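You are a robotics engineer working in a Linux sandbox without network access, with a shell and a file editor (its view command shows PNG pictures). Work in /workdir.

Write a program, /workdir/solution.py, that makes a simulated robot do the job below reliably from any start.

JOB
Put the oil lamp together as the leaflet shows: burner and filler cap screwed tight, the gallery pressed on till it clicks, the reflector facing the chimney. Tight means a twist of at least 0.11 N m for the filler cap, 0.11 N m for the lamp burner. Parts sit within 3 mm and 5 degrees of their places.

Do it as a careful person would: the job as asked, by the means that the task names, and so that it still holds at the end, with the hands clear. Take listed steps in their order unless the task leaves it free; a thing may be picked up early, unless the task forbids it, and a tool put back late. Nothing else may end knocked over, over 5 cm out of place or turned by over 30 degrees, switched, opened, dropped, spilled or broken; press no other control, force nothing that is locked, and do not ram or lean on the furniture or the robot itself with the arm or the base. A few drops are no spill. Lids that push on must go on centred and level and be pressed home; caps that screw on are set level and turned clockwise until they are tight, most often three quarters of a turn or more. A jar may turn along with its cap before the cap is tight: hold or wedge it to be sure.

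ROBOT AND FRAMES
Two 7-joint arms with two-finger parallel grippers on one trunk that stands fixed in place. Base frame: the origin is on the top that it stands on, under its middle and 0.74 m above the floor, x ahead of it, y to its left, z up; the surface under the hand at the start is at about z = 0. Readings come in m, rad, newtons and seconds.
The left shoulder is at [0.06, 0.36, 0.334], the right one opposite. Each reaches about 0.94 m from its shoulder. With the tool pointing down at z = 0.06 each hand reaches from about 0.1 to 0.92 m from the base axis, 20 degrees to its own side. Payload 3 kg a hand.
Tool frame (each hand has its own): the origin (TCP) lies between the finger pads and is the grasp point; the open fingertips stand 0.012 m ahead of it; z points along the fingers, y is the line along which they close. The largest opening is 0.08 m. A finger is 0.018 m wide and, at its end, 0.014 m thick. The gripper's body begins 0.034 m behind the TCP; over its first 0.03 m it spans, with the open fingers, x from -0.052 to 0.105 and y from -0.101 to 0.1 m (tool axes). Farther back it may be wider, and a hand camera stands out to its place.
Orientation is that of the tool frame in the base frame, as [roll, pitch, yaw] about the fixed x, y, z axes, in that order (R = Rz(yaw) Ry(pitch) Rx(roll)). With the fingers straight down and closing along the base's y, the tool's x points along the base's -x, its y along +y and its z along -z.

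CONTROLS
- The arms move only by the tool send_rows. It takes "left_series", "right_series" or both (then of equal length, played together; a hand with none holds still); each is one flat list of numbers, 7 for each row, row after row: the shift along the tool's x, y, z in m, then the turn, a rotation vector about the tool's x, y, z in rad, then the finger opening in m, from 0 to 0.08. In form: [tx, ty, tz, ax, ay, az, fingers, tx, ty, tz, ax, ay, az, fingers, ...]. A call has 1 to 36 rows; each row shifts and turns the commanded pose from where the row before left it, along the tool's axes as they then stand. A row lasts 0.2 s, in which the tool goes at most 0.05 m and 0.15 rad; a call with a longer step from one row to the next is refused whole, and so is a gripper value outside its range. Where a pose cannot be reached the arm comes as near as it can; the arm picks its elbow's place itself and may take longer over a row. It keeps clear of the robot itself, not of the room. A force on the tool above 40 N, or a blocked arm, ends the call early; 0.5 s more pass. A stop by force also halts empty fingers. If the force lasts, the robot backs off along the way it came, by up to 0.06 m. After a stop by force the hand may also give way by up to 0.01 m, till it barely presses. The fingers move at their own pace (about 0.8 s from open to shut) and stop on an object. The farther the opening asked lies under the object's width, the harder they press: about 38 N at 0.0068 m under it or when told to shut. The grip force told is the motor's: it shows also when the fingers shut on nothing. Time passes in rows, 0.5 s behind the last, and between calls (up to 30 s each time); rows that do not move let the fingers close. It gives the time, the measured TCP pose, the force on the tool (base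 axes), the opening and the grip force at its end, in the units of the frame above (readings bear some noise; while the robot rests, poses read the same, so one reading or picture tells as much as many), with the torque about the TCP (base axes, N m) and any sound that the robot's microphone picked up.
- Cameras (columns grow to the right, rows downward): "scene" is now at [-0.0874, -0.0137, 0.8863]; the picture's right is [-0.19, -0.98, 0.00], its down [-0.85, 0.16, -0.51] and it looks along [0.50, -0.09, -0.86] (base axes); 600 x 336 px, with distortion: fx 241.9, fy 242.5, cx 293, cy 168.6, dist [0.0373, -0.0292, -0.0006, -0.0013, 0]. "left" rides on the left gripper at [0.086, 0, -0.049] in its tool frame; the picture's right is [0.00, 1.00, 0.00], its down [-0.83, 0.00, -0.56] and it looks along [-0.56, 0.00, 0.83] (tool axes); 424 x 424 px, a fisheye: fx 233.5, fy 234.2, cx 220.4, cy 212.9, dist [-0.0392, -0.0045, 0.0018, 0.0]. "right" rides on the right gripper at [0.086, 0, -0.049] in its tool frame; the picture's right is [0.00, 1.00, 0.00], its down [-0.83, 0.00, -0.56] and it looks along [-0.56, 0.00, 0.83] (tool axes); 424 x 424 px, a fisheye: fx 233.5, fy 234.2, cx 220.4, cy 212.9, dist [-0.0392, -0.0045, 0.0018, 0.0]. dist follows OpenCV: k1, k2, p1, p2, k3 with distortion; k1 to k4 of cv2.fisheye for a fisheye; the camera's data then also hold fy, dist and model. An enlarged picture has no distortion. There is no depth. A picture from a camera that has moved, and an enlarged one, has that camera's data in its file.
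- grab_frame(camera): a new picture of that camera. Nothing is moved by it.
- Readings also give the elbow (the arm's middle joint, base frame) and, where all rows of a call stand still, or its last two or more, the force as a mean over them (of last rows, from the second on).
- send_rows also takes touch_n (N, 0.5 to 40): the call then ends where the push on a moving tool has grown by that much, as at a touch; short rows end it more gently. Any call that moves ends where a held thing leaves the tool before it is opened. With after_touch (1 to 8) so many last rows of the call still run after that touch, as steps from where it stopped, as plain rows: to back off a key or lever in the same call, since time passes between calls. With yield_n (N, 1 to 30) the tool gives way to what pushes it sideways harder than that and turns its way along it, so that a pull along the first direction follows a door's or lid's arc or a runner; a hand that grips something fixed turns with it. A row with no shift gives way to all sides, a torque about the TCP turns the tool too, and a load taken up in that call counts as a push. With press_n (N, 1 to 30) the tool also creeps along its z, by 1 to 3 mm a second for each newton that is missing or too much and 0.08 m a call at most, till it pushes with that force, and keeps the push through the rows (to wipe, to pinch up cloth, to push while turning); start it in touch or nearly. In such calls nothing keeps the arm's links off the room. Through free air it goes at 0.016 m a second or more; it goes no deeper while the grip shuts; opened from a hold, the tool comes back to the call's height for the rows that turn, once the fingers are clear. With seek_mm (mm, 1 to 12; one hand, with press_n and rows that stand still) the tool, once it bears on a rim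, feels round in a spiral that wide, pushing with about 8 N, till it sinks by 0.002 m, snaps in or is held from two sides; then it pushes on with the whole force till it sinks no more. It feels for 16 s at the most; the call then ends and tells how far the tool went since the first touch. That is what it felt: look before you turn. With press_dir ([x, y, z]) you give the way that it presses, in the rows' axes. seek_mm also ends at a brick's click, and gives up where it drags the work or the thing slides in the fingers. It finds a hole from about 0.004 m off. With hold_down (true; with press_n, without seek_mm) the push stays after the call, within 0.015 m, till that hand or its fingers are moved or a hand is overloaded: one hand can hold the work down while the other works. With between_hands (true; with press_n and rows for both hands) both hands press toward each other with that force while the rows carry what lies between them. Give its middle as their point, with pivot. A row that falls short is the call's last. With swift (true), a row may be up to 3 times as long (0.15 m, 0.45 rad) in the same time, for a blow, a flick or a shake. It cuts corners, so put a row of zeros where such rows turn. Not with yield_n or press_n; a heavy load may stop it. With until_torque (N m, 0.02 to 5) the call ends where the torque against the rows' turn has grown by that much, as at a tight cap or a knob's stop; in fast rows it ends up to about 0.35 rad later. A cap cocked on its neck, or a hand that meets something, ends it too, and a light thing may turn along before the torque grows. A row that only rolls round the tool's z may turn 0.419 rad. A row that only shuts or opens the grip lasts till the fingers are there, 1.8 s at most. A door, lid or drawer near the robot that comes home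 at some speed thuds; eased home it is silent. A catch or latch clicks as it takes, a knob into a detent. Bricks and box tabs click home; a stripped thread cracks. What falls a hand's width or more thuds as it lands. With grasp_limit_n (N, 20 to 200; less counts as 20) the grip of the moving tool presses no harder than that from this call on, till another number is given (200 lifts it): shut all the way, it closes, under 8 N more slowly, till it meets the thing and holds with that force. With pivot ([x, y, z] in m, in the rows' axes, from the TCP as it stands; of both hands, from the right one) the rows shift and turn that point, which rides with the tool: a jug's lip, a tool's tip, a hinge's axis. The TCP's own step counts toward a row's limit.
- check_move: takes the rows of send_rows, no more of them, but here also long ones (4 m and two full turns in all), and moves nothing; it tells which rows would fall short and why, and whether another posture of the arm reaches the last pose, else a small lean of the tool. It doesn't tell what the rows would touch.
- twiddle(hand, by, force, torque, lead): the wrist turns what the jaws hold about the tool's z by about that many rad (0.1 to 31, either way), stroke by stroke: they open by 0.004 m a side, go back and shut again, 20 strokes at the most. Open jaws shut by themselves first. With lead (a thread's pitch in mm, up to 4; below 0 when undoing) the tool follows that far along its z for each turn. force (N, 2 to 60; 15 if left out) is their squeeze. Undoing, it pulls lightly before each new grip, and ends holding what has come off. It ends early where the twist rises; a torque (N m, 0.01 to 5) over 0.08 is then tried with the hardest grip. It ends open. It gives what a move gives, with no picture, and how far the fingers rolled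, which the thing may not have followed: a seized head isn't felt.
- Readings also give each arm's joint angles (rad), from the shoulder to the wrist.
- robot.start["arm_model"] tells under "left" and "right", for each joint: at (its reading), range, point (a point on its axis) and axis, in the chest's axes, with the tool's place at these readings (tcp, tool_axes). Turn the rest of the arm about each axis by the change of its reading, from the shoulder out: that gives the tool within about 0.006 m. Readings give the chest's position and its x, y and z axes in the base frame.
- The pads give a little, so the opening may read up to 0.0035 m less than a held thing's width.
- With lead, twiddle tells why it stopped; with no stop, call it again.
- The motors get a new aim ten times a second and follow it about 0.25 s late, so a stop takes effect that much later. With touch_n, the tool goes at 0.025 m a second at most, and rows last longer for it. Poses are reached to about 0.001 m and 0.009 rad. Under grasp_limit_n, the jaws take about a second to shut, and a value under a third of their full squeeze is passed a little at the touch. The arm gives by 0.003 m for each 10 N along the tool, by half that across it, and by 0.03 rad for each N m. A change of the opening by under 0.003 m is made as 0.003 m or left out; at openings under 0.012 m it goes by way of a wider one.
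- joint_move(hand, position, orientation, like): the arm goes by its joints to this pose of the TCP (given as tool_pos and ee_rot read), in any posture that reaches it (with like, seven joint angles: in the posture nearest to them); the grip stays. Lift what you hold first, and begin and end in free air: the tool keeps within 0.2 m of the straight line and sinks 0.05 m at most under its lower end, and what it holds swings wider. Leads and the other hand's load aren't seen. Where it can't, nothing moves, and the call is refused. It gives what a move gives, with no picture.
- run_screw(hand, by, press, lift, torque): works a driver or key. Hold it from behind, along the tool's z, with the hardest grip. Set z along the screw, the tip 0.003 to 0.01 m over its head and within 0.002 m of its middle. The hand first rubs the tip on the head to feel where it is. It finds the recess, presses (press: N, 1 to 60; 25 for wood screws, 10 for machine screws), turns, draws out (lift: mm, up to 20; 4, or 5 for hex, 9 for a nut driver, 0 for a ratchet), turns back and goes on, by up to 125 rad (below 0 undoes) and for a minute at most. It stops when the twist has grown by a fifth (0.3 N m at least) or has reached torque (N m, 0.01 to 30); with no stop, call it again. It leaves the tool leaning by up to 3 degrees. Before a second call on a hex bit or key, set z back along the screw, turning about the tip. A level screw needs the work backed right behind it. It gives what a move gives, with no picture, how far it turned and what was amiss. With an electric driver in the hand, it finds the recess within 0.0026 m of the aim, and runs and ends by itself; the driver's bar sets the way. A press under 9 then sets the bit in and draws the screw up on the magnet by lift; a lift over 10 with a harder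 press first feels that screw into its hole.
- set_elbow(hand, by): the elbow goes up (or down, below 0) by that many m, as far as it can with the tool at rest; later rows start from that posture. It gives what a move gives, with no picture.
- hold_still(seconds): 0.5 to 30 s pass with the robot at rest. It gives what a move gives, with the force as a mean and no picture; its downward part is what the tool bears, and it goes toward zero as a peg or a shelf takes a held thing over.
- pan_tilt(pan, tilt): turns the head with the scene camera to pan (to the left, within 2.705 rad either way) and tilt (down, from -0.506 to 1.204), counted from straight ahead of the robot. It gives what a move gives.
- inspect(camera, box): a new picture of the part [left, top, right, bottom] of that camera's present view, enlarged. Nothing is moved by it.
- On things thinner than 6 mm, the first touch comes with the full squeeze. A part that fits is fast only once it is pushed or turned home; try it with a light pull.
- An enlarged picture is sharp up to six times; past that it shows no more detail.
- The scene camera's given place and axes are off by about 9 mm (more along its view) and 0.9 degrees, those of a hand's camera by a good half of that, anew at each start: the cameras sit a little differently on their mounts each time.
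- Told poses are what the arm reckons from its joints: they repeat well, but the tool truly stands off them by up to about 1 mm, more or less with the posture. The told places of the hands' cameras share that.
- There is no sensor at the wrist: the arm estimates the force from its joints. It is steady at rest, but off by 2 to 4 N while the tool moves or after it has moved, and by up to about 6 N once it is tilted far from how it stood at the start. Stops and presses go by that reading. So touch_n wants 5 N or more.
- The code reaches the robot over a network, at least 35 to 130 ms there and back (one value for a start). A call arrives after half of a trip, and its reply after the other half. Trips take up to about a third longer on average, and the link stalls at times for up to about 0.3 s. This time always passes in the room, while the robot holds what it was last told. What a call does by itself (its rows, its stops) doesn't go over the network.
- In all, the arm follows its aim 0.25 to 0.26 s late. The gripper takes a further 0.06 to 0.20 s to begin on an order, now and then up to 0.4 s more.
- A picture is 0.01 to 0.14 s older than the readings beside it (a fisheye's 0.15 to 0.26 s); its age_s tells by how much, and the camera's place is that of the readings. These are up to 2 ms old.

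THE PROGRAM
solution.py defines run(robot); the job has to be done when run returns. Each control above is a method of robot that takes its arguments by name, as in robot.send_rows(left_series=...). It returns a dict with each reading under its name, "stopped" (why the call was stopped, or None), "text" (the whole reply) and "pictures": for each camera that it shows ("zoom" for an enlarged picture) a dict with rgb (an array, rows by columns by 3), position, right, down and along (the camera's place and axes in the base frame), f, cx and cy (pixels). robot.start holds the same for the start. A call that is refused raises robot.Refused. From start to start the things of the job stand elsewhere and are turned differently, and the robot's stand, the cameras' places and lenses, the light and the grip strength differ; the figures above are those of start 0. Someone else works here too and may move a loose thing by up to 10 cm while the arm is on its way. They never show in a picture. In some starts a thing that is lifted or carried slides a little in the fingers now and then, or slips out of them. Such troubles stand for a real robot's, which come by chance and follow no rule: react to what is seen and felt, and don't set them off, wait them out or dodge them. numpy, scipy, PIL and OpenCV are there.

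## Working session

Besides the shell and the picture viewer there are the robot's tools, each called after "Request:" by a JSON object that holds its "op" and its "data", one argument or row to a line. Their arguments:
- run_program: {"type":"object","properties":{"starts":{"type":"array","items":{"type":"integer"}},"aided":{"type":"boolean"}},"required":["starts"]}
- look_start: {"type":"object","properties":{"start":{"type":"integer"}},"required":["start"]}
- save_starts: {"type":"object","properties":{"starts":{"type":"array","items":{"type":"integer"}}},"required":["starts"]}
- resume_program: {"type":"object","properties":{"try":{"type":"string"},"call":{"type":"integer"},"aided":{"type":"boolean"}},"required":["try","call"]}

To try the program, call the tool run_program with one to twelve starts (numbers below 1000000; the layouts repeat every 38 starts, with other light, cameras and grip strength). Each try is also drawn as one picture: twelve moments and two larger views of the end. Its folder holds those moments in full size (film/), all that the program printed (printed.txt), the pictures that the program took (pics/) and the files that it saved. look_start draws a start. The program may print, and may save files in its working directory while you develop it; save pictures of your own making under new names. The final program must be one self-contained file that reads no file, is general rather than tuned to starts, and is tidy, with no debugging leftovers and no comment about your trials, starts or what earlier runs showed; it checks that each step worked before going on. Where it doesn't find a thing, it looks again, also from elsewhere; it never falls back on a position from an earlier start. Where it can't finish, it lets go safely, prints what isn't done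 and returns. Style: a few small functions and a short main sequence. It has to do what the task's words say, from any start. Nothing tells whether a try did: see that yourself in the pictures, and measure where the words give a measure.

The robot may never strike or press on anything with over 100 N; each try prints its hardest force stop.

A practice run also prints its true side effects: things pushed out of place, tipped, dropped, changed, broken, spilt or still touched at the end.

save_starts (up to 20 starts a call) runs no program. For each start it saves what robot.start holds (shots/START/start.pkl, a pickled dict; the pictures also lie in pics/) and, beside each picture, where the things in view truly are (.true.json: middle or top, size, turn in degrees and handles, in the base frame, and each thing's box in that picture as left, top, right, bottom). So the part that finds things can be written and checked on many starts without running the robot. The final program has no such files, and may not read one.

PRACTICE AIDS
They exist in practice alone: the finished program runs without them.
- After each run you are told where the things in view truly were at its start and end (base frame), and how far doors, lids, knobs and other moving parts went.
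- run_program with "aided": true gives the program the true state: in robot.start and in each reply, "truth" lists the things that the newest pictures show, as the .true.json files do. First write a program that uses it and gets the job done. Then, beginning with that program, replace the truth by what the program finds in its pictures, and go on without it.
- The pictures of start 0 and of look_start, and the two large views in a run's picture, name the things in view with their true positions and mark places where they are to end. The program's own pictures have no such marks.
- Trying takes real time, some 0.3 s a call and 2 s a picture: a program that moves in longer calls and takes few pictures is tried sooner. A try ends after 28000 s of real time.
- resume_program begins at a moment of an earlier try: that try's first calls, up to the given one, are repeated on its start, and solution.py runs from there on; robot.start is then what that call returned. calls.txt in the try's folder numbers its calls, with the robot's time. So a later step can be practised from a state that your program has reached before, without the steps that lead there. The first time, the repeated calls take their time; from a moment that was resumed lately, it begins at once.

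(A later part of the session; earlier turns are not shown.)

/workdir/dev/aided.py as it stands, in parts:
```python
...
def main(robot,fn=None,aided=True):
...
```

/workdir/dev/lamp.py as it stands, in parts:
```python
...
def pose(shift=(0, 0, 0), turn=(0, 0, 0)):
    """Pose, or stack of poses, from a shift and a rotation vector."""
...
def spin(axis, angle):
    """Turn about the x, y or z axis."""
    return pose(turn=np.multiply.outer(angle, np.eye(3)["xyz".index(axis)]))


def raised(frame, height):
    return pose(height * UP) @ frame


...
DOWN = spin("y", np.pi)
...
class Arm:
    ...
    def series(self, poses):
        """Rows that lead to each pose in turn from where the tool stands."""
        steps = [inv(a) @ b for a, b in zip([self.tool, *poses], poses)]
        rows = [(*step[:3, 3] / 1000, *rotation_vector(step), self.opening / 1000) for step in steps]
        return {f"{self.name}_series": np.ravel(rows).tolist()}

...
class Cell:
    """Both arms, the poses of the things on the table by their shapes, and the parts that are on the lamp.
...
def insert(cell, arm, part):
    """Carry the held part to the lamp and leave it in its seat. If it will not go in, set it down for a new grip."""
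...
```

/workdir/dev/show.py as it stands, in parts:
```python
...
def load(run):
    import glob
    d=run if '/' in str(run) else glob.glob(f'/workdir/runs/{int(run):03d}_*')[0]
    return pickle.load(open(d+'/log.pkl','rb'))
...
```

```bash
cd /workdir; cat src/i_find.py src/b_shapes.py
```

```text
# ---------------------------------------------------------------- finding things

THINGS = (LEAFLET, FONT, BLOCK, REFLECTOR, RACK, WICK, CHIMNEY, BURNER, GALLERY, CAP, SIEVE, SPREADER)
SPOTS = [np.array([x, y, 0.0]) for y in (0, 240, -240, 480, -480) for x in (130, 330, 530)]


def top_view(views, low, high):
    """Views from one spot, joined into one that looks straight down and shows a millimetre of the table per pixel."""
    eye, size = views[0].eye, (int(high[1] - low[1]), int(high[0] - low[0]))
    place, centre = pose(eye) @ spin("z", -np.pi / 2) @ spin("x", np.pi), (high - eye[:2])[::-1]

    def lens(focal, middle):
        return np.array([(focal, 0, middle[0]), (0, focal, middle[1]), (0, 0, 1)])
    total = 0
    for view in views:
        weight = np.outer(*map(np.hanning, view.size[::-1]))[..., None] * (view.focal / 500) ** 6
        warp = lens(eye[2], centre) @ place[:3, :3].T @ view.pose[:3, :3] @ inv(lens(view.focal, view.centre))
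        total = total + cv2.warpPerspective(np.dstack([view.rgb * weight, weight]).astype(np.float32), warp, size)
    return View((total[..., :3] / (total[..., 3:] + 1e-12)).astype(np.uint8), eye[2], centre, place)


def colour_masks(rgb):
    """Which pixels have which colour, judged against the table's green."""
    logs = np.log(cv2.GaussianBlur(rgb.astype(np.float32), (0, 0), 1) + 6)
    tints = np.dstack([logs[..., ::2] - logs[..., 1:2], logs.mean(-1)])
    table = tints[(tints[..., :2] < -0.12).all(-1)]
    red, blue, light = np.moveaxis(tints - (np.median(table, axis=0) if len(table) else 0), -1, 0)
    grey = (red > 0.1) & (blue > 0.7 * red) & (blue > 0.1) & (blue < 0.48)
    masks = {"paper": grey & (red > 0.18) & (light > 0.2), "red": (red > 0.9) & (blue > -0.2),
             "wood": (red > 0.3) & (red < 0.65) & (abs(blue + 0.1) < 0.2),
             "glass": (red < 0.18) & (blue > 0.08) & (blue > 1.4 * red + 0.01), "brass": blue < -0.33, "steel": grey}
    return {colour: cv2.morphologyEx((mask & rgb.any(-1)).astype(np.uint8), cv2.MORPH_OPEN, np.ones((3, 3)))
            for colour, mask in masks.items()}


def silhouette(view, solid, place):
    return cv2.convexHull(view.project(moved(place, solid.skin)).astype(np.float32))


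def centroid(outline):
    moments = cv2.moments(outline)
    return np.array([moments["m10"], moments["m01"]]) / moments["m00"]


def overlap(a, b):
    shared = cv2.intersectConvexConvex(a, b)[0]
    return shared / (cv2.contourArea(a) + cv2.contourArea(b) - shared)


def fit_patch(view, shape, patch):
    """The merit and the pose of the shape that best explains a patch of its colour."""
    body, guesses = shape.solids[0], []
    for place, doubt in rests(shape):
        level = moved(place, shape.middle)[0, 2]
        for _ in range(2):
            here, there = (view.on_level(centroid(hull), level) for hull in (silhouette(view, body, place), patch))
            place = pose(there - here) @ place
        guesses.append((overlap(silhouette(view, body, place), patch) - doubt, place))
    guesses = sorted(guesses, key=lambda guess: -guess[0])[:24 if shape in (FONT, SIEVE, REFLECTOR) else 6]
    view = view.around(patch[:, 0], 130 if shape is REFLECTOR else 60).reduced(120 / shape.radius)
    return best_of((share + quality, place) for share, guess in guesses if share > 0.4
                   for quality, place in [fit_resting(view, shape, guess, 5 + shape.radius * max(0.07, 0.9 - share))])


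def patches_of(cell, view, mask, colour):
    """Outlines of the patches in a colour's mask that no known thing explains."""
    for shape, place in cell.things():
        for solid in shape.solids:
            if solid.colour == colour or solid.colour not in ("wood", "glass", "brass"):
                outline = silhouette(view, solid, place).astype(np.int32)
                cv2.polylines(cv2.fillConvexPoly(mask, outline, 0), [outline], True, 0, 9)
    contours, _ = cv2.findContours(mask, cv2.RETR_LIST, cv2.CHAIN_APPROX_SIMPLE)
    return [cv2.convexHull(contour).astype(np.float32) for contour in contours if cv2.contourArea(contour, True) < -50]


def plausible(cell, shape, place):
    """Whether a thing can rest there: on the table, clear of font and robot, and not where it was sought in vain."""
    spot = moved(place, shape.middle)[0, :2]
    in_font = FONT in cell.places and norm(spot - cell.places[FONT][:2, 3]) < 75
    in_robot = (cdist(corners_of(shape, place), FIXTURES[:, :3]) < FIXTURES[:, 3] - 40).any()
    return (-20 < spot[0] < 730 and abs(spot[1]) < 640 and not in_font and not in_robot
            and not any(thing is shape and norm((where - place)[:2, 3]) < 12 for thing, where in cell.mirages))


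def find_in_holders(cell, view, record):
    """Look for missing parts in their holders, which look alike from both ends."""
    for shape, (holder, slot) in HOLDERS.items():
        if shape in cell.missing() and holder in cell.places:
            fits = [fit_in_holder(view, shape, end @ slot, shape in cell.lost)
                    for end in cell.places[holder] @ spin("z", (0, np.pi))]
            quality, place = best_of(fits)
            STATE['other'] = min(fits[0][0], fits[1][0]); found_hook(view, shape, place, quality, quality > SEEN)  # DBG
            if quality > SEEN and abs(fits[0][0] - fits[1][0]) > 0.12:
                record(shape, place)


def find_things(cell, view, record):
    """Search a top view for the things that are missing, colour by colour, and record where each one is."""
    for colour, mask in colour_masks(view.rgb).items():
        view.screens = cell.things()
        patches = patches_of(cell, view, mask, colour)
        shapes = [shape for shape in cell.missing()
                  if shape.solids[0].colour == colour and (shape is not REFLECTOR or shape in cell.lost)]
        fits = [(*fit_patch(view, shape, patch), shape, index) for index, patch in enumerate(patches)
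                for shape in shapes if 0.1 < cv2.contourArea(patch) / shape.radius ** 2 < 8]
        for merit, place, shape, index in sorted(fits, key=lambda fit: -fit[0]):
            found_hook(view, shape, place, merit, merit > 0.85 and patches[index] is not None and shape not in cell.places)  # DBG
            free = patches[index] is not None and shape not in cell.places
            if free and merit > 1 + min(shape.radius / 1000, 0.15) and plausible(cell, shape, place):
                record(shape, place)
                patches[index] = None
        if colour == "wood":
            view.screens = cell.things()
            find_in_holders(cell, view, record)


def survey(cell):
    """Move both hands out of the way and find what the head's camera shows."""
    robot = cell.robot
    for arm in sorted(cell.arms, key=lambda arm: arm.side * arm.tool[1, 3]):
        cell.travel(arm, READY)
    robot.pan_tilt(pan=0, tilt=1.15)
    picture = robot.grab_frame(camera="scene")["pictures"]["scene"]
    whole, half = view_of(picture), picture["f"] * np.array([0.28, 0.157])
    middles = whole.project(np.array([(x, y, 0) for x in (110, 320, 550, 880) for y in (390, 10, -370)]))
    boxes = np.c_[middles - half, middles + half].clip(0, np.tile(whole.size, 2)).astype(int).tolist()
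    tiles = [view_of(robot.inspect(camera="scene", box=box_)["pictures"]["zoom"]) for box_ in boxes]
    for v in [whole] + tiles: log(v, 'A')  # DBG
    find_things(cell, top_view([whole, *tiles], np.array([-40, -700]), np.array([1250, 700])), cell.sighted)


def look_down(cell, spot, roll):
    """Find what a hand's camera shows from high above a spot on the table."""
    view = go_to_look(cell, cell.arms_for(spot), spot, (0, 0, -330), roll).look(spot, 190)
    log(view, 'hand')  # DBG
    find_things(cell, top_view([view], spot[:2] - 260, spot[:2] + 260), cell.measured)


def locate(cell, *wanted):
    """Look for missing things: where they were last, then with the head's camera, then all over the table.

    A part that was lost or hard to find may lie any way up, so it is examined."""
    last = [cell.lost[shape][:3, 3] * (1, 1, 0) for shape in cell.missing() if shape in wanted and shape in cell.lost]
    for roll in (-2.2, 0.8):
        for spot in [*last, None, *SPOTS]:
            missing = cell.missing()
            if not set(wanted) & set(missing):
                return
            print('  locate', [KEY[s] for s in cell.missing()], spot, STATE.get('clock'))  # DBG
            with suppress(Trouble):
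                survey(cell) if spot is None else look_down(cell, spot, roll)
            for shape in [part.shape for part in PARTS if part.shape in missing and part.shape in cell.places]:
                if (spot is not None or shape in cell.lost) and not in_holder(shape, cell.places[shape]):
                    with suppress(Trouble):
                        examine(cell, shape)
        cell.mirages.clear()
    raise Trouble("it is nowhere to be seen")
# ---------------------------------------------------------------- shapes

class Solid:
    """A flat outline (counter-clockwise) that is swept into a body and stands at `place`."""

    def __init__(self, outline, colour, place=np.eye(4)):
        self.outline = np.array([*outline, outline[0]], float)
        self.colour, self.place = colour, place
        self.corner = self.outline.min(0) - 1
        self.cell = np.ptp(self.outline, axis=0).max() / 800
        cells = ((self.outline - self.corner) / self.cell).round().astype(np.int32)
        mask = cv2.fillPoly(np.zeros(cells.max(0)[::-1] + 3, np.uint8), [cells], 1)
        self.mask = cv2.erode(mask, np.ones((3, 3), np.uint8)) > 0

    @cached_property
    def skin(self):
        """Points on its surface, in the frame of the shape that it belongs to."""
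        return moved(self.place, self.surface(np.clip(np.ptp(self.outline, axis=0).max() / 12, 5, 15)))

    def in_outline(self, u, v):
        rows = np.clip((v - self.corner[1]) / self.cell + 0.5, 0, self.mask.shape[0] - 1)
        columns = np.clip((u - self.corner[0]) / self.cell + 0.5, 0, self.mask.shape[1] - 1)
        return self.mask[rows.astype(int), columns.astype(int)]


class Turned(Solid):
    """An outline (r, z) turned about z. `rims` are the circles (r, z) that show as edges."""

    def __init__(self, outline, colour, rims=(), place=np.eye(4)):
        super().__init__(outline, colour, place)
        self.rims = rims

    def contains(self, points):
        return self.in_outline(np.hypot(points[..., 0], points[..., 1]) + self.cell * 2, points[..., 2])

    @staticmethod
    def circle(radius, height, step):
        angle = np.linspace(0, 2 * np.pi, int(2 * np.pi * radius / step) + 6, endpoint=False)
        cos, sin = np.cos(angle), np.sin(angle)
        return np.c_[radius * cos, radius * sin, height + 0 * cos], np.c_[-sin, cos, 0 * cos]

    def surface(self, step):
        rings = np.vstack([self.outline, along_polyline(self.outline, step)[0]])
        return np.vstack([self.circle(r, z, step)[0] for r, z in rings])

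    def edges(self, eye, step):
        """Points and directions of the rims and of the outline as seen from `eye`."""
        found = [self.circle(r, z, step) for r, z in self.rims]
        sides = np.diff(self.outline, axis=0)[:, ::-1] * (1, -1)
        for corner, *normals in zip(self.outline[1:], sides, np.roll(sides, -1, axis=0)):
            if corner[0] > 0 and all(norm(corner - rim) > 0.5 for rim in self.rims):
                points, directions = self.circle(*corner, step)
                sights = np.c_[points[:, :2] @ eye[:2] / corner[0] - corner[0], eye[2] - points[:, 2]]
                outermost = (sights @ np.transpose(normals)).prod(1) < 0
                found.append((points[outermost], directions[outermost]))
        (r, z), (dr, dz) = (a.T for a in along_polyline(self.outline, step))
        cosine = (r + dr / np.maximum(dz, 1e-6) * (eye[2] - z)) / np.hypot(*eye[:2])
        grazed = (abs(cosine) < 1) & (dz > 0.1)
        r, z, dr, dz, cosine = (a[grazed] for a in (r, z, dr, dz, cosine))
        for side in (-1, 1):
            angle = np.arctan2(eye[1], eye[0]) + side * np.arccos(cosine)
            cos, sin = np.cos(angle), np.sin(angle)
            found.append((np.c_[r * cos, r * sin, z], np.c_[dr * cos, dr * sin, dz]))
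        return found


class Prism(Solid):
    """An outline (x, z) drawn out along y from `front` to `back`."""

    def __init__(self, outline, front, back, colour, place=np.eye(4)):
        super().__init__(outline, colour, place)
        self.front, self.back = front, back

    def contains(self, points):
        x, y, z = np.moveaxis(points, -1, 0)
        return self.in_outline(x, z) & (y > self.front + 0.1) & (y < self.back - 0.1)

    def surface(self, step):
        ring = np.vstack([self.outline, along_polyline(self.outline, step)[0]])
        layers = np.linspace(self.front, self.back, int((self.back - self.front) / step) + 2)
        return np.vstack([np.insert(ring, 1, y, axis=1) for y in layers])

    def edges(self, eye, step):
        ends = [np.insert(self.outline, 1, y, axis=1) for y in (self.front, self.back)]
        lines = ends + [np.array(pair) for pair in zip(ends[0][1:], ends[1][1:])]
        return [along_polyline(line, step) for line in lines]


def box(x, y, z, colour, place=np.eye(4)):
    return Prism([(x[0], z[0]), (x[1], z[0]), (x[1], z[1]), (x[0], z[1])], *y, colour, place)


class Shape:
    """A thing made of solids."""

    def __init__(self, *solids):
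        self.solids = solids

    def plus(self, other, place):
        """This shape with another one fixed to it."""
        added = [copy(solid) for solid in other.solids]
        for solid in added:
            solid.skin, solid.place = moved(place, solid.skin), place @ solid.place
        return Shape(*self.solids, *added)

    @cached_property
    def surface(self):
        return np.vstack([solid.skin for solid in self.solids])

    @cached_property
    def bounds(self):
        """Lowest and highest corner of each solid."""
        return [(solid.skin.min(0), solid.skin.max(0)) for solid in self.solids]

    @cached_property
    def middle(self):
        return (self.surface.min(0) + self.surface.max(0)) / 2

    @cached_property
    def radius(self):
        return norm(self.surface - self.middle, axis=1).max()

    def hides(self, points):
        """Which of the points lie inside opaque material."""
        inside = np.zeros(points.shape[:-1], bool)
        near = norm(points - self.middle, axis=-1) < self.radius + 1
        for solid in self.solids:
            if solid.colour != "glass":
                inside[near] |= solid.contains(moved(inv(solid.place), points[near]))
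        return inside

    def edges(self, eye, step):
        found = [(moved(s.place, points), directions @ s.place[:3, :3].T) for s in self.solids
                 for points, directions in s.edges(moved(inv(s.place), eye)[0], step)]
        return [np.vstack(column) for column in zip(*found)]


NECK = pose((57.9, 0, 0))
SLOT = pose((0, 86.6, 0))
FONT = Shape(
    Turned([(0, 0), (78, 0), (79.7, 3), (79.6, 50.2), (79, 53.6), (77.7, 55.4), (74, 56.8), (0, 62)], "red"),
    Turned([(10.3, 60), (16.45, 60), (16.45, 77.3), (10.3, 77.6)], "brass", [(16.45, 77.3), (10.3, 77.6)]),
    Turned([(4.05, 60), (5.9, 60), (5.9, 111.8), (4.05, 111.8)], "brass", [(5.65, 111.8), (4.05, 111.8)]),
    Turned([(7.8, 56), (11.4, 56), (11.4, 77.3), (7.8, 77.6)], "brass", [(11.4, 77.3), (7.8, 77.6)], NECK),
    Prism([(-16, -7.5), (16, -7.5), (16, 6.9), (12.1, 6.9), (12.1, -3.5), (-12.1, -3.5), (-12.1, 6.9), (-16, 6.9)],
          -51.6, -14, "brass", SLOT @ spin("x", -np.pi / 2)),
    box((-16, 16), (3.5, 6.9), (14, 51.6), "brass", SLOT),
    Turned([(0, 80), (1.4, 80), (1.4, 103.5), (7.4, 103.5), (7.4, 107.4), (0, 107.4)], "brass",
           [(7.4, 103.5), (7.4, 107.4)], spin("z", 3.578) @ pose((0, 0, 44)) @ spin("y", np.pi / 2)))
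SIEVE = Shape(Turned(
    [(0, 0), (5.4, 0), (7.4, 3), (7.4, 13), (10.75, 13), (10.75, 22), (6.95, 22), (6.95, 13.5), (0, 13.5)],
    "steel", [(5.4, 0), (10.75, 13), (10.75, 22), (6.95, 22)]))
CAP = Shape(Turned(
    [(11.85, 0), (15.87, 0), (15.87, 23.9), (12, 25.4), (0, 26), (0, 22), (11.85, 22)],
    "brass", [(11.85, 0), (15.87, 0), (15.87, 22), (15.87, 23.9)]))
WICK = Shape(
    Turned([(6.45, 0), (8.4, 0), (9.55, 1.5), (9.55, 67), (6.45, 67)], "brass", [(6.45, 0), (8.4, 0)]),
    Turned([(6.45, 67), (9.62, 67), (9.62, 82), (6.45, 82)], "steel", [(9.62, 66.8), (9.42, 82), (6.45, 82)]))
BURNER = Shape(Turned(
    [(17, 0), (22.85, 0), (22.85, 26), (15.9, 26), (15.9, 44), (10.35, 44), (10.35, 16), (17, 16)],
    "brass", [(17, 0), (22.85, 0), (22.85, 16), (22.8, 26), (15.9, 26), (15.85, 44), (10.35, 44)]))
SPREADER = Shape(Turned(
    [(0, 0), (2.1, 0), (3.55, 2), (3.55, 14), (9, 14), (9, 27), (6.5, 28), (0, 28)],
    "brass", [(2.1, 0), (9, 14), (9, 27)]))
GALLERY = Shape(Turned(
    [(16.4, 0), (29.07, 0), (29.07, 14.4), (27, 14.4), (25, 10), (25, 5), (16.4, 5)],
    "steel", [(16.4, 0), (29.07, 0), (29.07, 5), (29.07, 14.4), (16.4, 5)]))
CHIMNEY = Shape(Turned(
    [(0, 0), (24.5, 0), (24.5, 24), (34.4, 55), (34.4, 68.5), (21, 118), (21, 150), (0, 150)],
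    "glass", [(24.5, 0), (21, 150), (18.85, 150)]))
DISC = pose((0, -4.6, 135))
REFLECTOR = Shape(
    Prism([(-8, 0), (8, 0), (11, 4.5), (11, 152), (-11, 152), (-11, 4.5)], -2.5, 2.5, "brass"),
    Prism([(50 * np.cos(a), 50 * np.sin(a)) for a in np.arange(16) * np.pi / 8], -2.1, 2.1, "mirror", DISC))
BLOCK = Shape(box((-45, 45), (-35, 35), (0, 36), "wood"))
RACK = Shape(box((-95, 95), (-30, 30), (0, 16), "wood"))
POST = Shape(box((-65, 72), (-28, 28), (0, 97), "robot"))
LEAFLET = Shape(Prism([(-96, 0), (96, 0), (57, 265)], -210, 210, "paper"))
```

```bash
cd /workdir; ls runs/040_start260 | head -20; sed -n 95,220p runs/040_start260/calls.txt | cut -c1-260
```

```text
calls.txt
check.pkl
film
film.png
log.pkl
out.txt
pics
printed.txt
solution.py
95 143.8 s inspect
96 145.7 s joint_move
97 147.7 s joint_move
98 149.8 s joint_move
99 152.1 s joint_move
100 156.6 s joint_move
101 157.7 s hold_still
102 157.8 s inspect
103 161.3 s joint_move
104 163.1 s joint_move
105 164.2 s joint_move
106 165.3 s send_rows
107 170.4 s joint_move
108 172.5 s joint_move
109 175.1 s joint_move
110 175.2 s check_move
111 175.3 s check_move
112 175.4 s check_move
113 175.5 s check_move
114 185.3 s check_move
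115 185.4 s check_move
116 185.5 s check_move
117 185.6 s check_move
118 185.7 s check_move
119 185.8 s check_move
120 186.9 s check_move
121 189.8 s joint_move
122 191.6 s joint_move
123 193.9 s joint_move
124 195.6 s joint_move
125 196.9 s joint_move
126 198.5 s send_rows
127 199.6 s hold_still
128 199.7 s inspect
129 201.2 s send_rows
130 202.2 s send_rows
131 203.0 s send_rows
132 205.0 s send_rows
133 208.2 s joint_move
134 211.0 s joint_move
135 213.9 s joint_move
136 217.9 s joint_move
137 219.0 s hold_still
138 219.1 s inspect
139 222.5 s joint_move
140 224.3 s joint_move
141 225.5 s joint_move
142 226.6 s send_rows
143 238.1 s check_move
144 238.2 s check_move
145 238.2 s check_move
146 238.3 s check_move
147 238.4 s check_move
148 238.5 s check_move
149 240.6 s joint_move
150 242.6 s joint_move
151 245.4 s joint_move
152 246.7 s check_move
153 250.0 s joint_move
154 251.9 s joint_move
155 253.3 s joint_move
156 254.4 s joint_move
157 256.0 s send_rows
158 258.5 s joint_move
159 260.2 s joint_move
160 261.5 s joint_move
161 263.1 s send_rows
162 264.2 s hold_still
163 264.3 s inspect
164 265.9 s send_rows
165 266.8 s send_rows
166 267.6 s send_rows
167 269.1 s send_rows
168 272.3 s joint_move
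169 274.9 s joint_move
170 276.0 s hold_still
171 276.1 s inspect
172 288.9 s check_move
173 289.0 s check_move
174 293.0 s joint_move
175 295.7 s joint_move
176 298.7 s joint_move
177 300.5 s joint_move
178 301.9 s joint_move
179 303.0 s joint_move
180 304.6 s send_rows
181 305.7 s hold_still
182 305.8 s inspect
183 306.9 s send_rows
184 307.7 s send_rows
185 308.4 s send_rows
186 309.6 s send_rows
187 312.7 s joint_move
188 315.4 s joint_move
189 316.5 s hold_still
190 316.6 s inspect
191 333.0 s joint_move
192 336.9 s joint_move
193 339.6 s joint_move
194 341.3 s joint_move
195 342.6 s joint_move
196 343.7 s joint_move
197 345.0 s send_rows
198 359.6 s joint_move
199 361.8 s joint_move
200 364.6 s joint_move
201 367.9 s joint_move
202 369.8 s joint_move
203 371.1 s joint_move
204 372.3 s joint_move
205 373.5 s send_rows
206 375.9 s joint_move
207 377.6 s joint_move
208 378.9 s joint_move
209 380.0 s joint_move
210 381.3 s send_rows
211 395.4 s joint_move
212 397.8 s joint_move
213 400.6 s joint_move
214 402.4 s joint_move
215 403.7 s joint_move
216 404.9 s joint_move
217 406.3 s send_rows
218 407.4 s hold_still
219 407.5 s inspect
220 408.5 s send_rows
```

```bash
cd /workdir; cat dev/wrap_real.py; ls dev
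```

```text
import sys; sys.path.insert(0,'/workdir/dev')
import aided
def run(robot): aided.main(robot,aided=False)
__pycache__
aided.py
base.py
build.py
c1.py
cal0.pkl
cal30.pkl
d1.py
d1a.txt
d1b.txt
d1c.txt
d1d.txt
d2.py
d3.py
d4.py
d5.py
e1.py
e2.py
e3.py
e4.py
f1.py
final.py
g1.py
lamp.py
m1.py
m2.py
m3.py
m4.py
m5.py
meas.py
mode.txt
mont.py
p1.py
p2.py
p3.py
p4.py
p5.py
p6.py
pic.py
q1.py
q2.py
r1.py
s1.py
s2.py
s3.py
s4.py
s5.py
s6.py
sh.py
show.py
st.py
stress.py
sub.py
t1.py
t10.py
t11.py
t12.py
t2.py
t3.py
t4.py
t5.py
t6.py
t7.py
t8.py
t9.py
top.py
truth.py
tune.py
tune2.py
u1.py
u2.py
u3.py
u4.py
u5.py
u6.py
u7.py
u8.py
u9.py
v1.py
v2.py
v3.py
viz.py
w1.py
w2.py
w3.py
w4.py
w5.py
wrap_aided.py
wrap_real.py
x1.py
x2.py
x3.py
x4.py
x5.py
x6.py
```

```bash
cd /workdir; cat dev/aided.py; cat dev/w5.py; cat dev/x6.py; sed -n 150,230p runs/040_start260/out.txt | cut -c1-200 | grep -v impossible | head -60
```

```text
"""dev wrapper: logging + truth survey"""
import re,sys,pickle,traceback,time; sys.path.insert(0,'/workdir/dev')
import numpy as np
import lamp as L
from lamp import *
np.set_printoptions(precision=2,suppress=True,linewidth=200)
NAMES={'filler sieve':SIEVE,'filler cap':CAP,'round wick':WICK,'lamp burner':BURNER,'flame spreader':SPREADER,'chimney gallery':GALLERY,'glass chimney':CHIMNEY,'lamp reflector':REFLECTOR,'oil lamp font':FONT,'slotted block':BLOCK,'lamp parts rack':RACK,'lamp leaflet':LEAFLET,'post':POST}
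KEY={v:k for k,v in NAMES.items()}
LOG=[]; STATE={}; TIMES={}
def six(T): return np.r_[T[:3,3],rotation_vector(T)*1e3]
def log(view,tag,shape=None,place=None):
    c=STATE.get('cell')
    LOG.append(dict(rgb=view.rgb,focal=view.focal,centre=view.centre,told=view.pose,view=view if tag=='cal' else None,pose=view.pose,tag=tag,shape=KEY.get(shape,'lamp'),place=place,
        fitted=[p.name for p in c.fitted] if c else [],font=c.places.get(FONT) if c else None,screens=[(KEY[s],p) for s,p in view.screens if s in KEY],
        arms=[(a.tool,a.width,a.joints,a.correction) for a in c.arms] if c else None,n=STATE.get('n')))
def sounds(r): return [k if v is None or v=='' else (k,str(v)[:200].split('; the commanded')[0]) for k,v in r.items() if 'joints allow' not in k and not k.startswith(('left_','right_','chest','head')) and k not in('clock','stopped','text','pictures','truth')]
def places(T):
    W={}
    for n,sh in NAMES.items():
        if n not in T or sh is POST: continue
        t=T[n]; g=pose([*np.array(t['centre'][:2])*1e3,t['foot_top_z'][0]*1e3],[0,0,np.radians(t['yaw'])])
        if sh is FONT: g=g@pose([10.6,-7.3,0])
        if sh is REFLECTOR: g=g@pose([0,2.2,0])
        if sh is LEAFLET: g=g@spin('z',np.pi/2)
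        W[sh]=g
    return W
def truth_survey(cell):
    import truth; T=truth.truth(STATE['start']%38) if 'truth' not in cell.robot.start else {t['name']:t for t in cell.robot.start['truth']}
    for a in cell.arms: a.swing(nearest_posture(pose((500,180*a.side,420))@DOWN,a.side))
    cell.robot.pan_tilt(pan=0,tilt=1.15); cell.robot.hold_still(seconds=.6)
    r=cell.robot.grab_frame(camera='scene'); P=r['pictures']['scene']; T.update({t['name']:t for t in r.get('truth',[])}); v=view_of(P); log(v,'scene')
    if STATE.get('tiles',True):
      for x,y in product((150,450),(400,130,-130,-400)):
        u=v.project(np.array([x,y,0.])); w=P['f']*.27; h=w*.56
        r=cell.robot.inspect(camera='scene',box=[int(u[0]-w),int(u[1]-h),int(u[0]+w),int(u[1]+h)]); T.update({t['name']:t for t in r.get('truth',[])})
        log(view_of(r['pictures']['zoom']),'tile')
    STATE['truth']=T; cell.places=places(T)
CHECK={}
def checkpoint(c,extra=None):
    for e in LOG:
        if e['view'] is not None: e['pose']=e['view'].pose; e['view']=None
    CHECK[STATE['n']]=dict(places={KEY[s]:p for s,p in c.places.items()},fitted=[p.name for p in c.fitted],extra=extra,
        errors=c.errors,arms=[dict(correction=a.correction,bias=a.bias.copy(),looks=a.looks,grip=a.grip,origin=a.origin,opening=a.opening,held=a.held and a.held.name) for a in c.arms])
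    pickle.dump(CHECK,open('check.pkl','wb')); print('  @',STATE['n'])
def restore_from(robot,run,n):
    k=pickle.load(open(f'/workdir/runs/{run}/check.pkl','rb'))[n]; P={p.name:p for p in PARTS}
    robot.start={**robot.start,'pictures':pickle.load(open('/workdir/shots/0/start.pkl','rb'))['pictures']}; STATE['n']=n
    c=Cell(robot); c.errors=k.get('errors',[]); c.places={NAMES[s]:p for s,p in k['places'].items()}; c.places[POST]=np.eye(4); c.fitted=[P[x] for x in k['fitted']]
    for a,d in zip(c.arms,k['arms']): a.__dict__.update(d); a.held=P.get(d['held']); a.read(robot.start)
    return c,k['extra']
def true(shape):
    t=STATE.get('now',{}).get(KEY[shape]); return '' if t is None else f"T{(np.array([*t['centre'],t['foot_top_z'][0]])*1e3).round().tolist()}"
def note(arm,r):
    STATE['clock']=r['clock']
    if r.get('heard') or (r.get('stopped') and 'as was asked' not in r['stopped'] and 'amount asked' not in r['stopped'] and 'it sank' not in r['stopped']): print('  !',STATE.get('n'),r['clock'],r.get('heard'),str(r.get('stopped'))[:70],arm.joints,arm.told,arm.force)
    if arm.held is not None and arm.opening==0 and arm.width<arm.held.width-4 and not STATE.get('lost'): STATE['lost']=True; print('  ! LOST',STATE.get('n'),r['clock'],arm.width,arm.tool[:3,3])
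def refind(cell):
    for a in cell.arms:
        if a.held is not None and a.width<a.held.width-4: a.held=None; a.set_fingers(80); STATE['lost']=False
    want=[s for s in [FONT]+[p.shape for p in PARTS if p not in cell.fitted and all(a.held is not p for a in cell.arms)] if s not in cell.places]
    if want:
        for a in cell.arms: cell.park(a)
        r=cell.robot.grab_frame(camera='scene'); log(view_of(r['pictures']['scene']),'scene'); W=places({t['name']:t for t in r['truth']})
        for t in r['truth']:
            if NAMES.get(t['name']) in want: print('  refind',{k:v for k,v in t.items() if k!='box'}); cell.places[NAMES[t['name']]]=W[NAMES[t['name']]]
def found_hook(view,sh,p,merit,free):
    if free and (merit<1.5 and sh not in HOLDERS or STATE['n']>60): print('  found',KEY[sh],p[:3,3],round(p[2,2],2),round(merit,2))
L.found_hook=found_hook; L.KEY=KEY
L.true,L.note,L.refind=true,note,refind
L.six,L.log,L.sounds,L.checkpoint,L.STATE=six,log,sounds,checkpoint,STATE
class Counter:
    def __init__(s,r): s._r=r; s.start=r.start; s.Refused=r.Refused; STATE['n']=0
    def __getattr__(s,k):
        f=getattr(s._r,k)
        def g(**a):
            STATE['n']+=1; t=time.time()
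            try:
                r=f(**a)
                for t_ in r.get('truth',[]) if k in('inspect','grab_frame') else []:
                    o=STATE.setdefault('now',{}).get(t_['name']); STATE['now'][t_['name']]=t_
                    if o and norm(np.subtract(o['centre'],t_['centre']))>.004 and abs(o['centre'][2]-t_['centre'][2])<.003 and t_['foot_top_z'][0]<.01: print('  ! MOVED',STATE['n'],t_['name'],o['centre'],t_['centre'],o['yaw'],t_['yaw'])
                return r
            finally: TIMES.setdefault(k,[]).append(time.time()-t)
        return g
_init=Cell.__init__
def init(self,robot): _init(self,robot); STATE['cell']=self
Cell.__init__=init
def main(robot,fn=None,aided=True):
    if aided: L.survey=truth_survey
    t=time.time(); out=sys.stdout; sys.stdout=open('out.txt','w',buffering=1)
    try: (fn or L.run)(Counter(robot))
    except Exception: traceback.print_exc(file=sys.stdout)
    for e in LOG:
        v=e.pop('view')
        if v is not None: e['pose']=v.pose
    pickle.dump((LOG,STATE.get('truth')),open('log.pkl','wb')); sys.stdout=out; print(''.join(l[:110].rstrip()+'\n' for l in open('out.txt') if re.match(r'  ! LOST|(?!.*DROP)[\w .]+: ',l))[-500:],end=''); print('real',round(time.time()-t),'cpu',round(time.process_time()),'calls',STATE['n'])
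import aided,truth,pickle
from aided import *
class R:
    class Refused(Exception): pass
r=R(); r.start=pickle.load(open('/workdir/shots/14/start.pkl','rb')); c=Cell(r)
k=pickle.load(open('/workdir/runs/039_start242/check.pkl','rb'))[146]
W={NAMES[s]:p for s,p in k['places'].items()}
for sh,p in W.items(): c.sighted(sh,p)
c.errors=[(np.zeros(2),np.zeros(2))]; c.sightings.pop(FONT); c.sightings.pop(POST); c.fitted=PARTS[:2]; part=PARTS[1]
def arc():
    try: w,a=choose_arc(c,part); return w.arm.name,round(a,2),round(w.cost,2),w.hover
    except Trouble as t: return t
print('plain',arc())
w=ways_to_seat(c,c.arms[0],part,part.grips()[0][1])[0]; c.arms[0].failures.append(w.hover); print('after a slip on the way to',w.hover,arc())
"""practice only: the fingertip press"""
import sys; sys.path.insert(0,'/workdir/dev')
import aided; from aided import *
def body(robot):
    cell,seat=restore_from(robot._r,'035_start236',413); part=PARTS[5]; arm=next(a for a in cell.arms if a.held)
    print(lower(arm,pose((-.5,-.9,0))@cell.places[FONT]@seat,part.entry,part.rest),seated(cell,arm,part),arm.heard)
    arm.let_go(); cell.fitted.append(part); arm.rise_to(arm.tool[2,3]+45)
    assemble(cell,part)
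def run(robot): aided.main(robot,body,aided=False)
  loose [175.68 285.78  -0.     0.     0.     0.  ] [-0.66  0.33] 0.84 T[175.0, 286.0, 13.0, 0.0]
  grip 54.0
filler cap: the fingers missed it
  locate ['filler cap'] [175.68 285.78  -0.  ] 411.4
  found filler cap [176.69 285.66  -0.01] 1.0 1.78
filler cap left cost 8.51 tilt 0.6 0.6 12 32 [ 32. -18.  54.] [-1.32  1.09  1.41  2.88 -1.09  1.44  0.84] 418.2
    route 174 [0, np.int32(28), np.int32(9), np.int32(1)] 7.6 [32. 16.]
  REFUSED left [-1.32  1.09  1.41  2.88 -1.09  1.44  0.84] [215.38 263.35  78.19]
  REFUSED left [-1.32  1.09  1.41  2.88 -1.09  1.44  0.84] [215.38 263.35  78.19]
  REFUSED left [-1.32  1.09  1.41  2.88 -1.09  1.44  0.84] [215.38 263.35  78.19]
  loose [176.2  285.86  -0.03   0.     0.     0.  ] [-0.49  0.2 ] 0.75 T[175.0, 286.0, 13.0, 0.0]
  grip 44.0
filler cap: the fingers missed it
  locate ['filler cap'] [176.2  285.86  -0.  ] 456.6
  found filler cap [176.45 285.75  -0.01] 1.0 1.78
filler cap left cost 8.88 tilt 0.4 0.4 12 32 [ 0.  0. 60.] [-0.82  0.53  1.18  2.8   2.63 -0.52 -1.98] 463.2
    route 440 [0, np.int32(39), np.int32(53), np.int32(1)] 13.4 [32. 11.]
  REFUSED left [-0.82  0.53  1.18  2.8   2.63 -0.52 -1.98] [181.78 287.17  85.89]
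  REFUSED left [-0.82  0.53  1.18  2.8   2.63 -0.52 -1.98] [181.78 287.17  85.89]
  REFUSED left [-0.82  0.53  1.18  2.8   2.63 -0.52 -1.98] [181.78 287.17  85.89]
  loose [176.27 285.8   -0.04   0.     0.     0.  ] [-0.18  0.04] 0.8 T[175.0, 286.0, 13.0, 0.0]
  grip 44.0
filler cap: the fingers missed it
  locate ['filler cap'] [176.27 285.8   -0.  ] 494.9
  REFUSED left [ 0.61 -1.17 -0.01  2.28 -0.01  2.03 -2.19] [176.27 285.8  570.  ]
  REFUSED left [ 0.61 -1.17 -0.01  2.28 -0.01  2.03 -2.19] [176.27 285.8  570.  ]
  found filler cap [176.67 285.69  -0.01] 1.0 1.78
filler cap left cost 12.49 tilt 0.6 0.6 12 32 [ 0.  0. 60.] [-1.48  1.12  1.45  2.99 -1.13  1.49  0.84] 506.6
    route 170 [0, np.int32(23), np.int32(7), np.int32(1)] 15.9 [32.  5.]
  REFUSED left [-1.51  1.4   2.32  2.73 -0.32  2.07  0.96] [183.58 281.73 344.55]
  REFUSED left [-1.51  1.4   2.32  2.73 -0.32  2.07  0.96] [183.58 281.73 344.55]
  REFUSED left [-1.51  1.4   2.32  2.73 -0.32  2.07  0.96] [183.58 281.73 344.55]
  REFUSED left [-1.51  1.4   2.32  2.73 -0.32  2.07  0.96] [183.58 281.73 344.55]
  REFUSED left [-1.48  1.12  1.45  2.99 -1.13  1.49  0.84] [183.58 281.73  84.55]
  REFUSED left [-1.48  1.12  1.45  2.99 -1.13  1.49  0.84] [183.58 281.73  84.55]
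  REFUSED left [-1.5   1.17  1.68  2.93 -0.92  1.62  0.85] [206.96 275.4  137.69]
  REFUSED left [-1.48  1.12  1.45  2.99 -1.13  1.49  0.84] [183.58 281.73  84.55]
filler cap: the arm does not get there
Not done: filler cap, wick, burner, flame spreader, gallery, chimney, reflector
```

View /workdir/runs/040_start260/film.png

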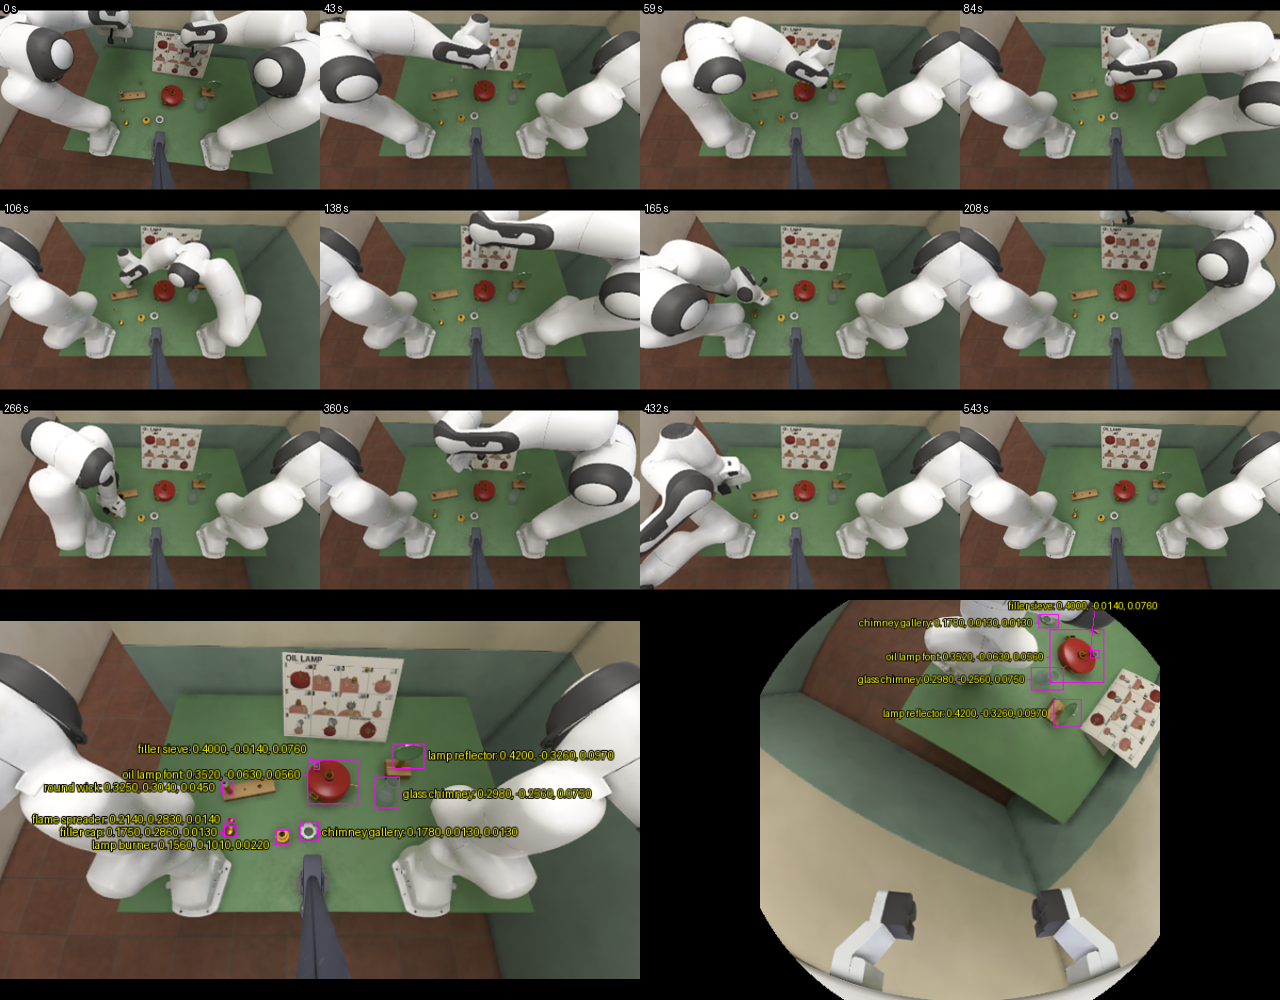

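```bash
cd /workdir; cat > dev/x7.py <<'EOF'
"""practice only: which poses does the robot accept near its base"""
import sys; sys.path.insert(0,'/workdir/dev')
import aided; from aided import *
def body(robot):
    robot._r.start={**robot._r.start,'pictures':pickle.load(open('/workdir/shots/0/start.pkl','rb'))['pictures']}
    robot.start=robot._r.start
    c=Cell(robot); arm=c.arms[1]; print(arm.tool,arm.joints,c.arms[0].joints)
    res=[]
    def ask(T):
        t=robot.check_move(**arm.series([T]))['text']; return t
    g=raised(arm.tool,-60); print(ask(g)); print(ask(raised(arm.tool,-30))); print(ask(raised(arm.tool,30)))
    for d in (137,150,165,180):
      spot=np.array([60,360,24.])+d*np.array([115,-74,0])/137
      for lean in (0,.3,.45,.6,.8,-.3,-.6):
        row=''
        for a in range(-60,61,30):
            T=pose(spot)@spin('z',np.arctan2(-74,115)+np.radians(a))@spin('y',lean)@DOWN
            for f in (0,np.pi):
                TT=T@spin('z',f); t=ask(TT); res.append((TT,t))
                row+=' '+('X' if 'no clear posture' in t else 'o' if 'another posture' in t else '.')
            row+=' |'
        print(d,lean,row)
    pickle.dump(res,open('res.pkl','wb'))
    r=robot.send_rows(**arm.series([raised(arm.tool,-z) for z in range(5,61,5)])); print(r['text'])
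def run(robot): aided.main(robot,body,aided=False)
EOF
cp dev/x7.py solution.py
```

```text
(no output)
```

Request:
{"op": "resume_program", "data": {
  "try": "040_start260",
  "call": 127,
  "aided": true
}}

```text
start 260: the program ran to its end; ended at 226 s after 284 calls; force stops 0; side effects: none; picture: runs/041_start260/film.png
truly, at the start (base frame, m): oil lamp font middle [0.352, -0.063, 0.056], turned 51.0 degrees; filler sieve middle [0.465, 0.195, 0.011], turned 51.0 degrees; round wick middle [0.325, 0.304, 0.045], turned -77.0 degrees; flame spreader middle [0.214, 0.283, 0.014], turned -22.0 degrees; glass chimney middle [0.298, -0.256, 0.075], turned -37.0 degrees; lamp reflector middle [0.42, -0.326, 0.097], turned -90.0 degrees; filler cap middle [0.126, 0.237, 0.013], turned 99.0 degrees; lamp burner middle [0.156, 0.101, 0.022], turned 23.0 degrees; chimney gallery middle [0.178, 0.013, 0.013], turned 94.0 degrees; lamp leaflet middle [0.674, -0.098, 0.133], turned -94.0 degrees; slotted block middle [0.424, -0.326, 0.018], turned -90.0 degrees; lamp parts rack middle [0.341, 0.236, 0.008], turned -77.0 degrees
truly, at the end (base frame, m): oil lamp font middle [0.352, -0.063, 0.056], turned 51.0 degrees; filler sieve middle [0.4, -0.014, 0.076], turned 34.0 degrees; round wick middle [0.325, 0.304, 0.045], turned -77.0 degrees; flame spreader middle [0.214, 0.283, 0.014], turned -22.0 degrees; glass chimney middle [0.298, -0.256, 0.075], turned -37.0 degrees; filler cap middle [0.175, 0.286, 0.013], turned 96.0 degrees; lamp burner middle [0.156, 0.101, 0.022], turned 23.0 degrees; chimney gallery middle [0.178, 0.013, 0.013], turned 94.0 degrees; lamp parts rack middle [0.341, 0.236, 0.008], turned -77.0 degrees
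 angles: [-1.127, -0.255, -0.044, 0.956, -0.01, 2.595, -0.178]
left_elbow: [0.057, 0.3621, 0.6611]
right_tool_pos: [0.1764, 0.2804, 0.0272]
right_ee_rot: [3.096, 0.309, -0.71]
right_wrist_force: [-0.3, -0.2, -0.7]
right_ft_torque: [0.08, -0.12, 0.18]
right_width: 0.0801
right_grasp_force: 0.1
right_joint angles: [0.972, 0.803, 0.394, 1.855, 0.051, 0.45, -1.239]
right_elbow: [0.192, -0.111, 0.4988]
chest position: [0.0, -0.0, 0.334]
chest axes: [[1.0, 0.0, 0.0], [0.0, 1.0, 0.0], [0.0, 0.0, 1.0]]
real 237 cpu 1 calls 284
```

```bash
cd /workdir; cat runs/041_start260/out.txt | cut -c1-600
```

```text
[[  0.72  -0.64  -0.26 177.2 ]
 [ -0.62  -0.77   0.16 279.7 ]
 [ -0.3    0.04  -0.95  86.8 ]
 [  0.     0.     0.     1.  ]] [ 0.95  0.67  0.42  1.9   0.08  0.54 -1.23] [-1.13 -0.26 -0.04  0.96 -0.01  2.6  -0.18]
every row is in reach
every row is in reach
every row is in reach
137 0  X X | X X | X X | X X | X X |
137 0.3  X X | X X | X X | X X | X X |
137 0.45  X X | X o | X . | X . | X X |
137 0.6  X X | X . | X . | X . | X X |
137 0.8  X X | X . | o . | X . | X X |
137 -0.3  X X | X X | X X | X X | X X |
137 -0.6  X X | X X | X X | X X | X X |
150 0  X X | X X | X X | X X | X X |
150 0.3  X X | X . | X . | X . | X X |
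150 0.45  X X | X . | X . | X . | X X |
150 0.6  X X | X . | X . | X . | X X |
150 0.8  X X | o . | o . | o . | X X |
150 -0.3  X X | X X | X X | X X | X X |
150 -0.6  X X | X X | X X | X X | X X |
165 0  X X | X . | X . | X . | X X |
165 0.3  X X | X . | X . | X . | X X |
165 0.45  X X | X . | X . | X . | X X |
165 0.6  X . | o . | o . | o . | o . |
165 0.8  o . | o . | o . | o . | o . |
165 -0.3  X X | X X | X X | X X | X X |
165 -0.6  X X | X X | X X | X X | X X |
180 0  X X | X . | X . | X . | X X |
180 0.3  X . | o . | X . | o . | o . |
180 0.45  o . | o . | o . | o . | o . |
180 0.6  o . | o . | o . | o . | o . |
180 0.8  o . | o . | o . | o . | o . |
180 -0.3  X X | X X | X X | X X | X X |
180 -0.6  X X | X X | X X | X X | X X |
clock: 226.4
left_tool_pos: [0.1468, 0.5839, 0.7892]
left_ee_rot: [-3.111, -0.152, -2.143]
left_wrist_force: [0.8, -0.4, -0.8]
left_ft_torque: [0.07, -0.1, 0.08]
left_width: 0.0801
left_grasp_force: 0.0
left_joint angles: [-1.127, -0.255, -0.044, 0.956, -0.01, 2.595, -0.178]
left_elbow: [0.057, 0.3621, 0.6611]
right_tool_pos: [0.1764, 0.2804, 0.0272]
right_ee_rot: [3.096, 0.309, -0.71]
right_wrist_force: [-0.3, -0.2, -0.7]
right_ft_torque: [0.08, -0.12, 0.18]
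right_width: 0.0801
right_grasp_force: 0.1
right_joint angles: [0.972, 0.803, 0.394, 1.855, 0.051, 0.45, -1.239]
right_elbow: [0.192, -0.111, 0.4988]
right joints allow a turn about the tool's z of: [0.0, -0.175]
chest position: [0.0, -0.0, 0.334]
chest axes: [[1.0, 0.0, 0.0], [0.0, 1.0, 0.0], [0.0, 0.0, 1.0]]
head pan, tilt: [-0.002, 1.15]
```

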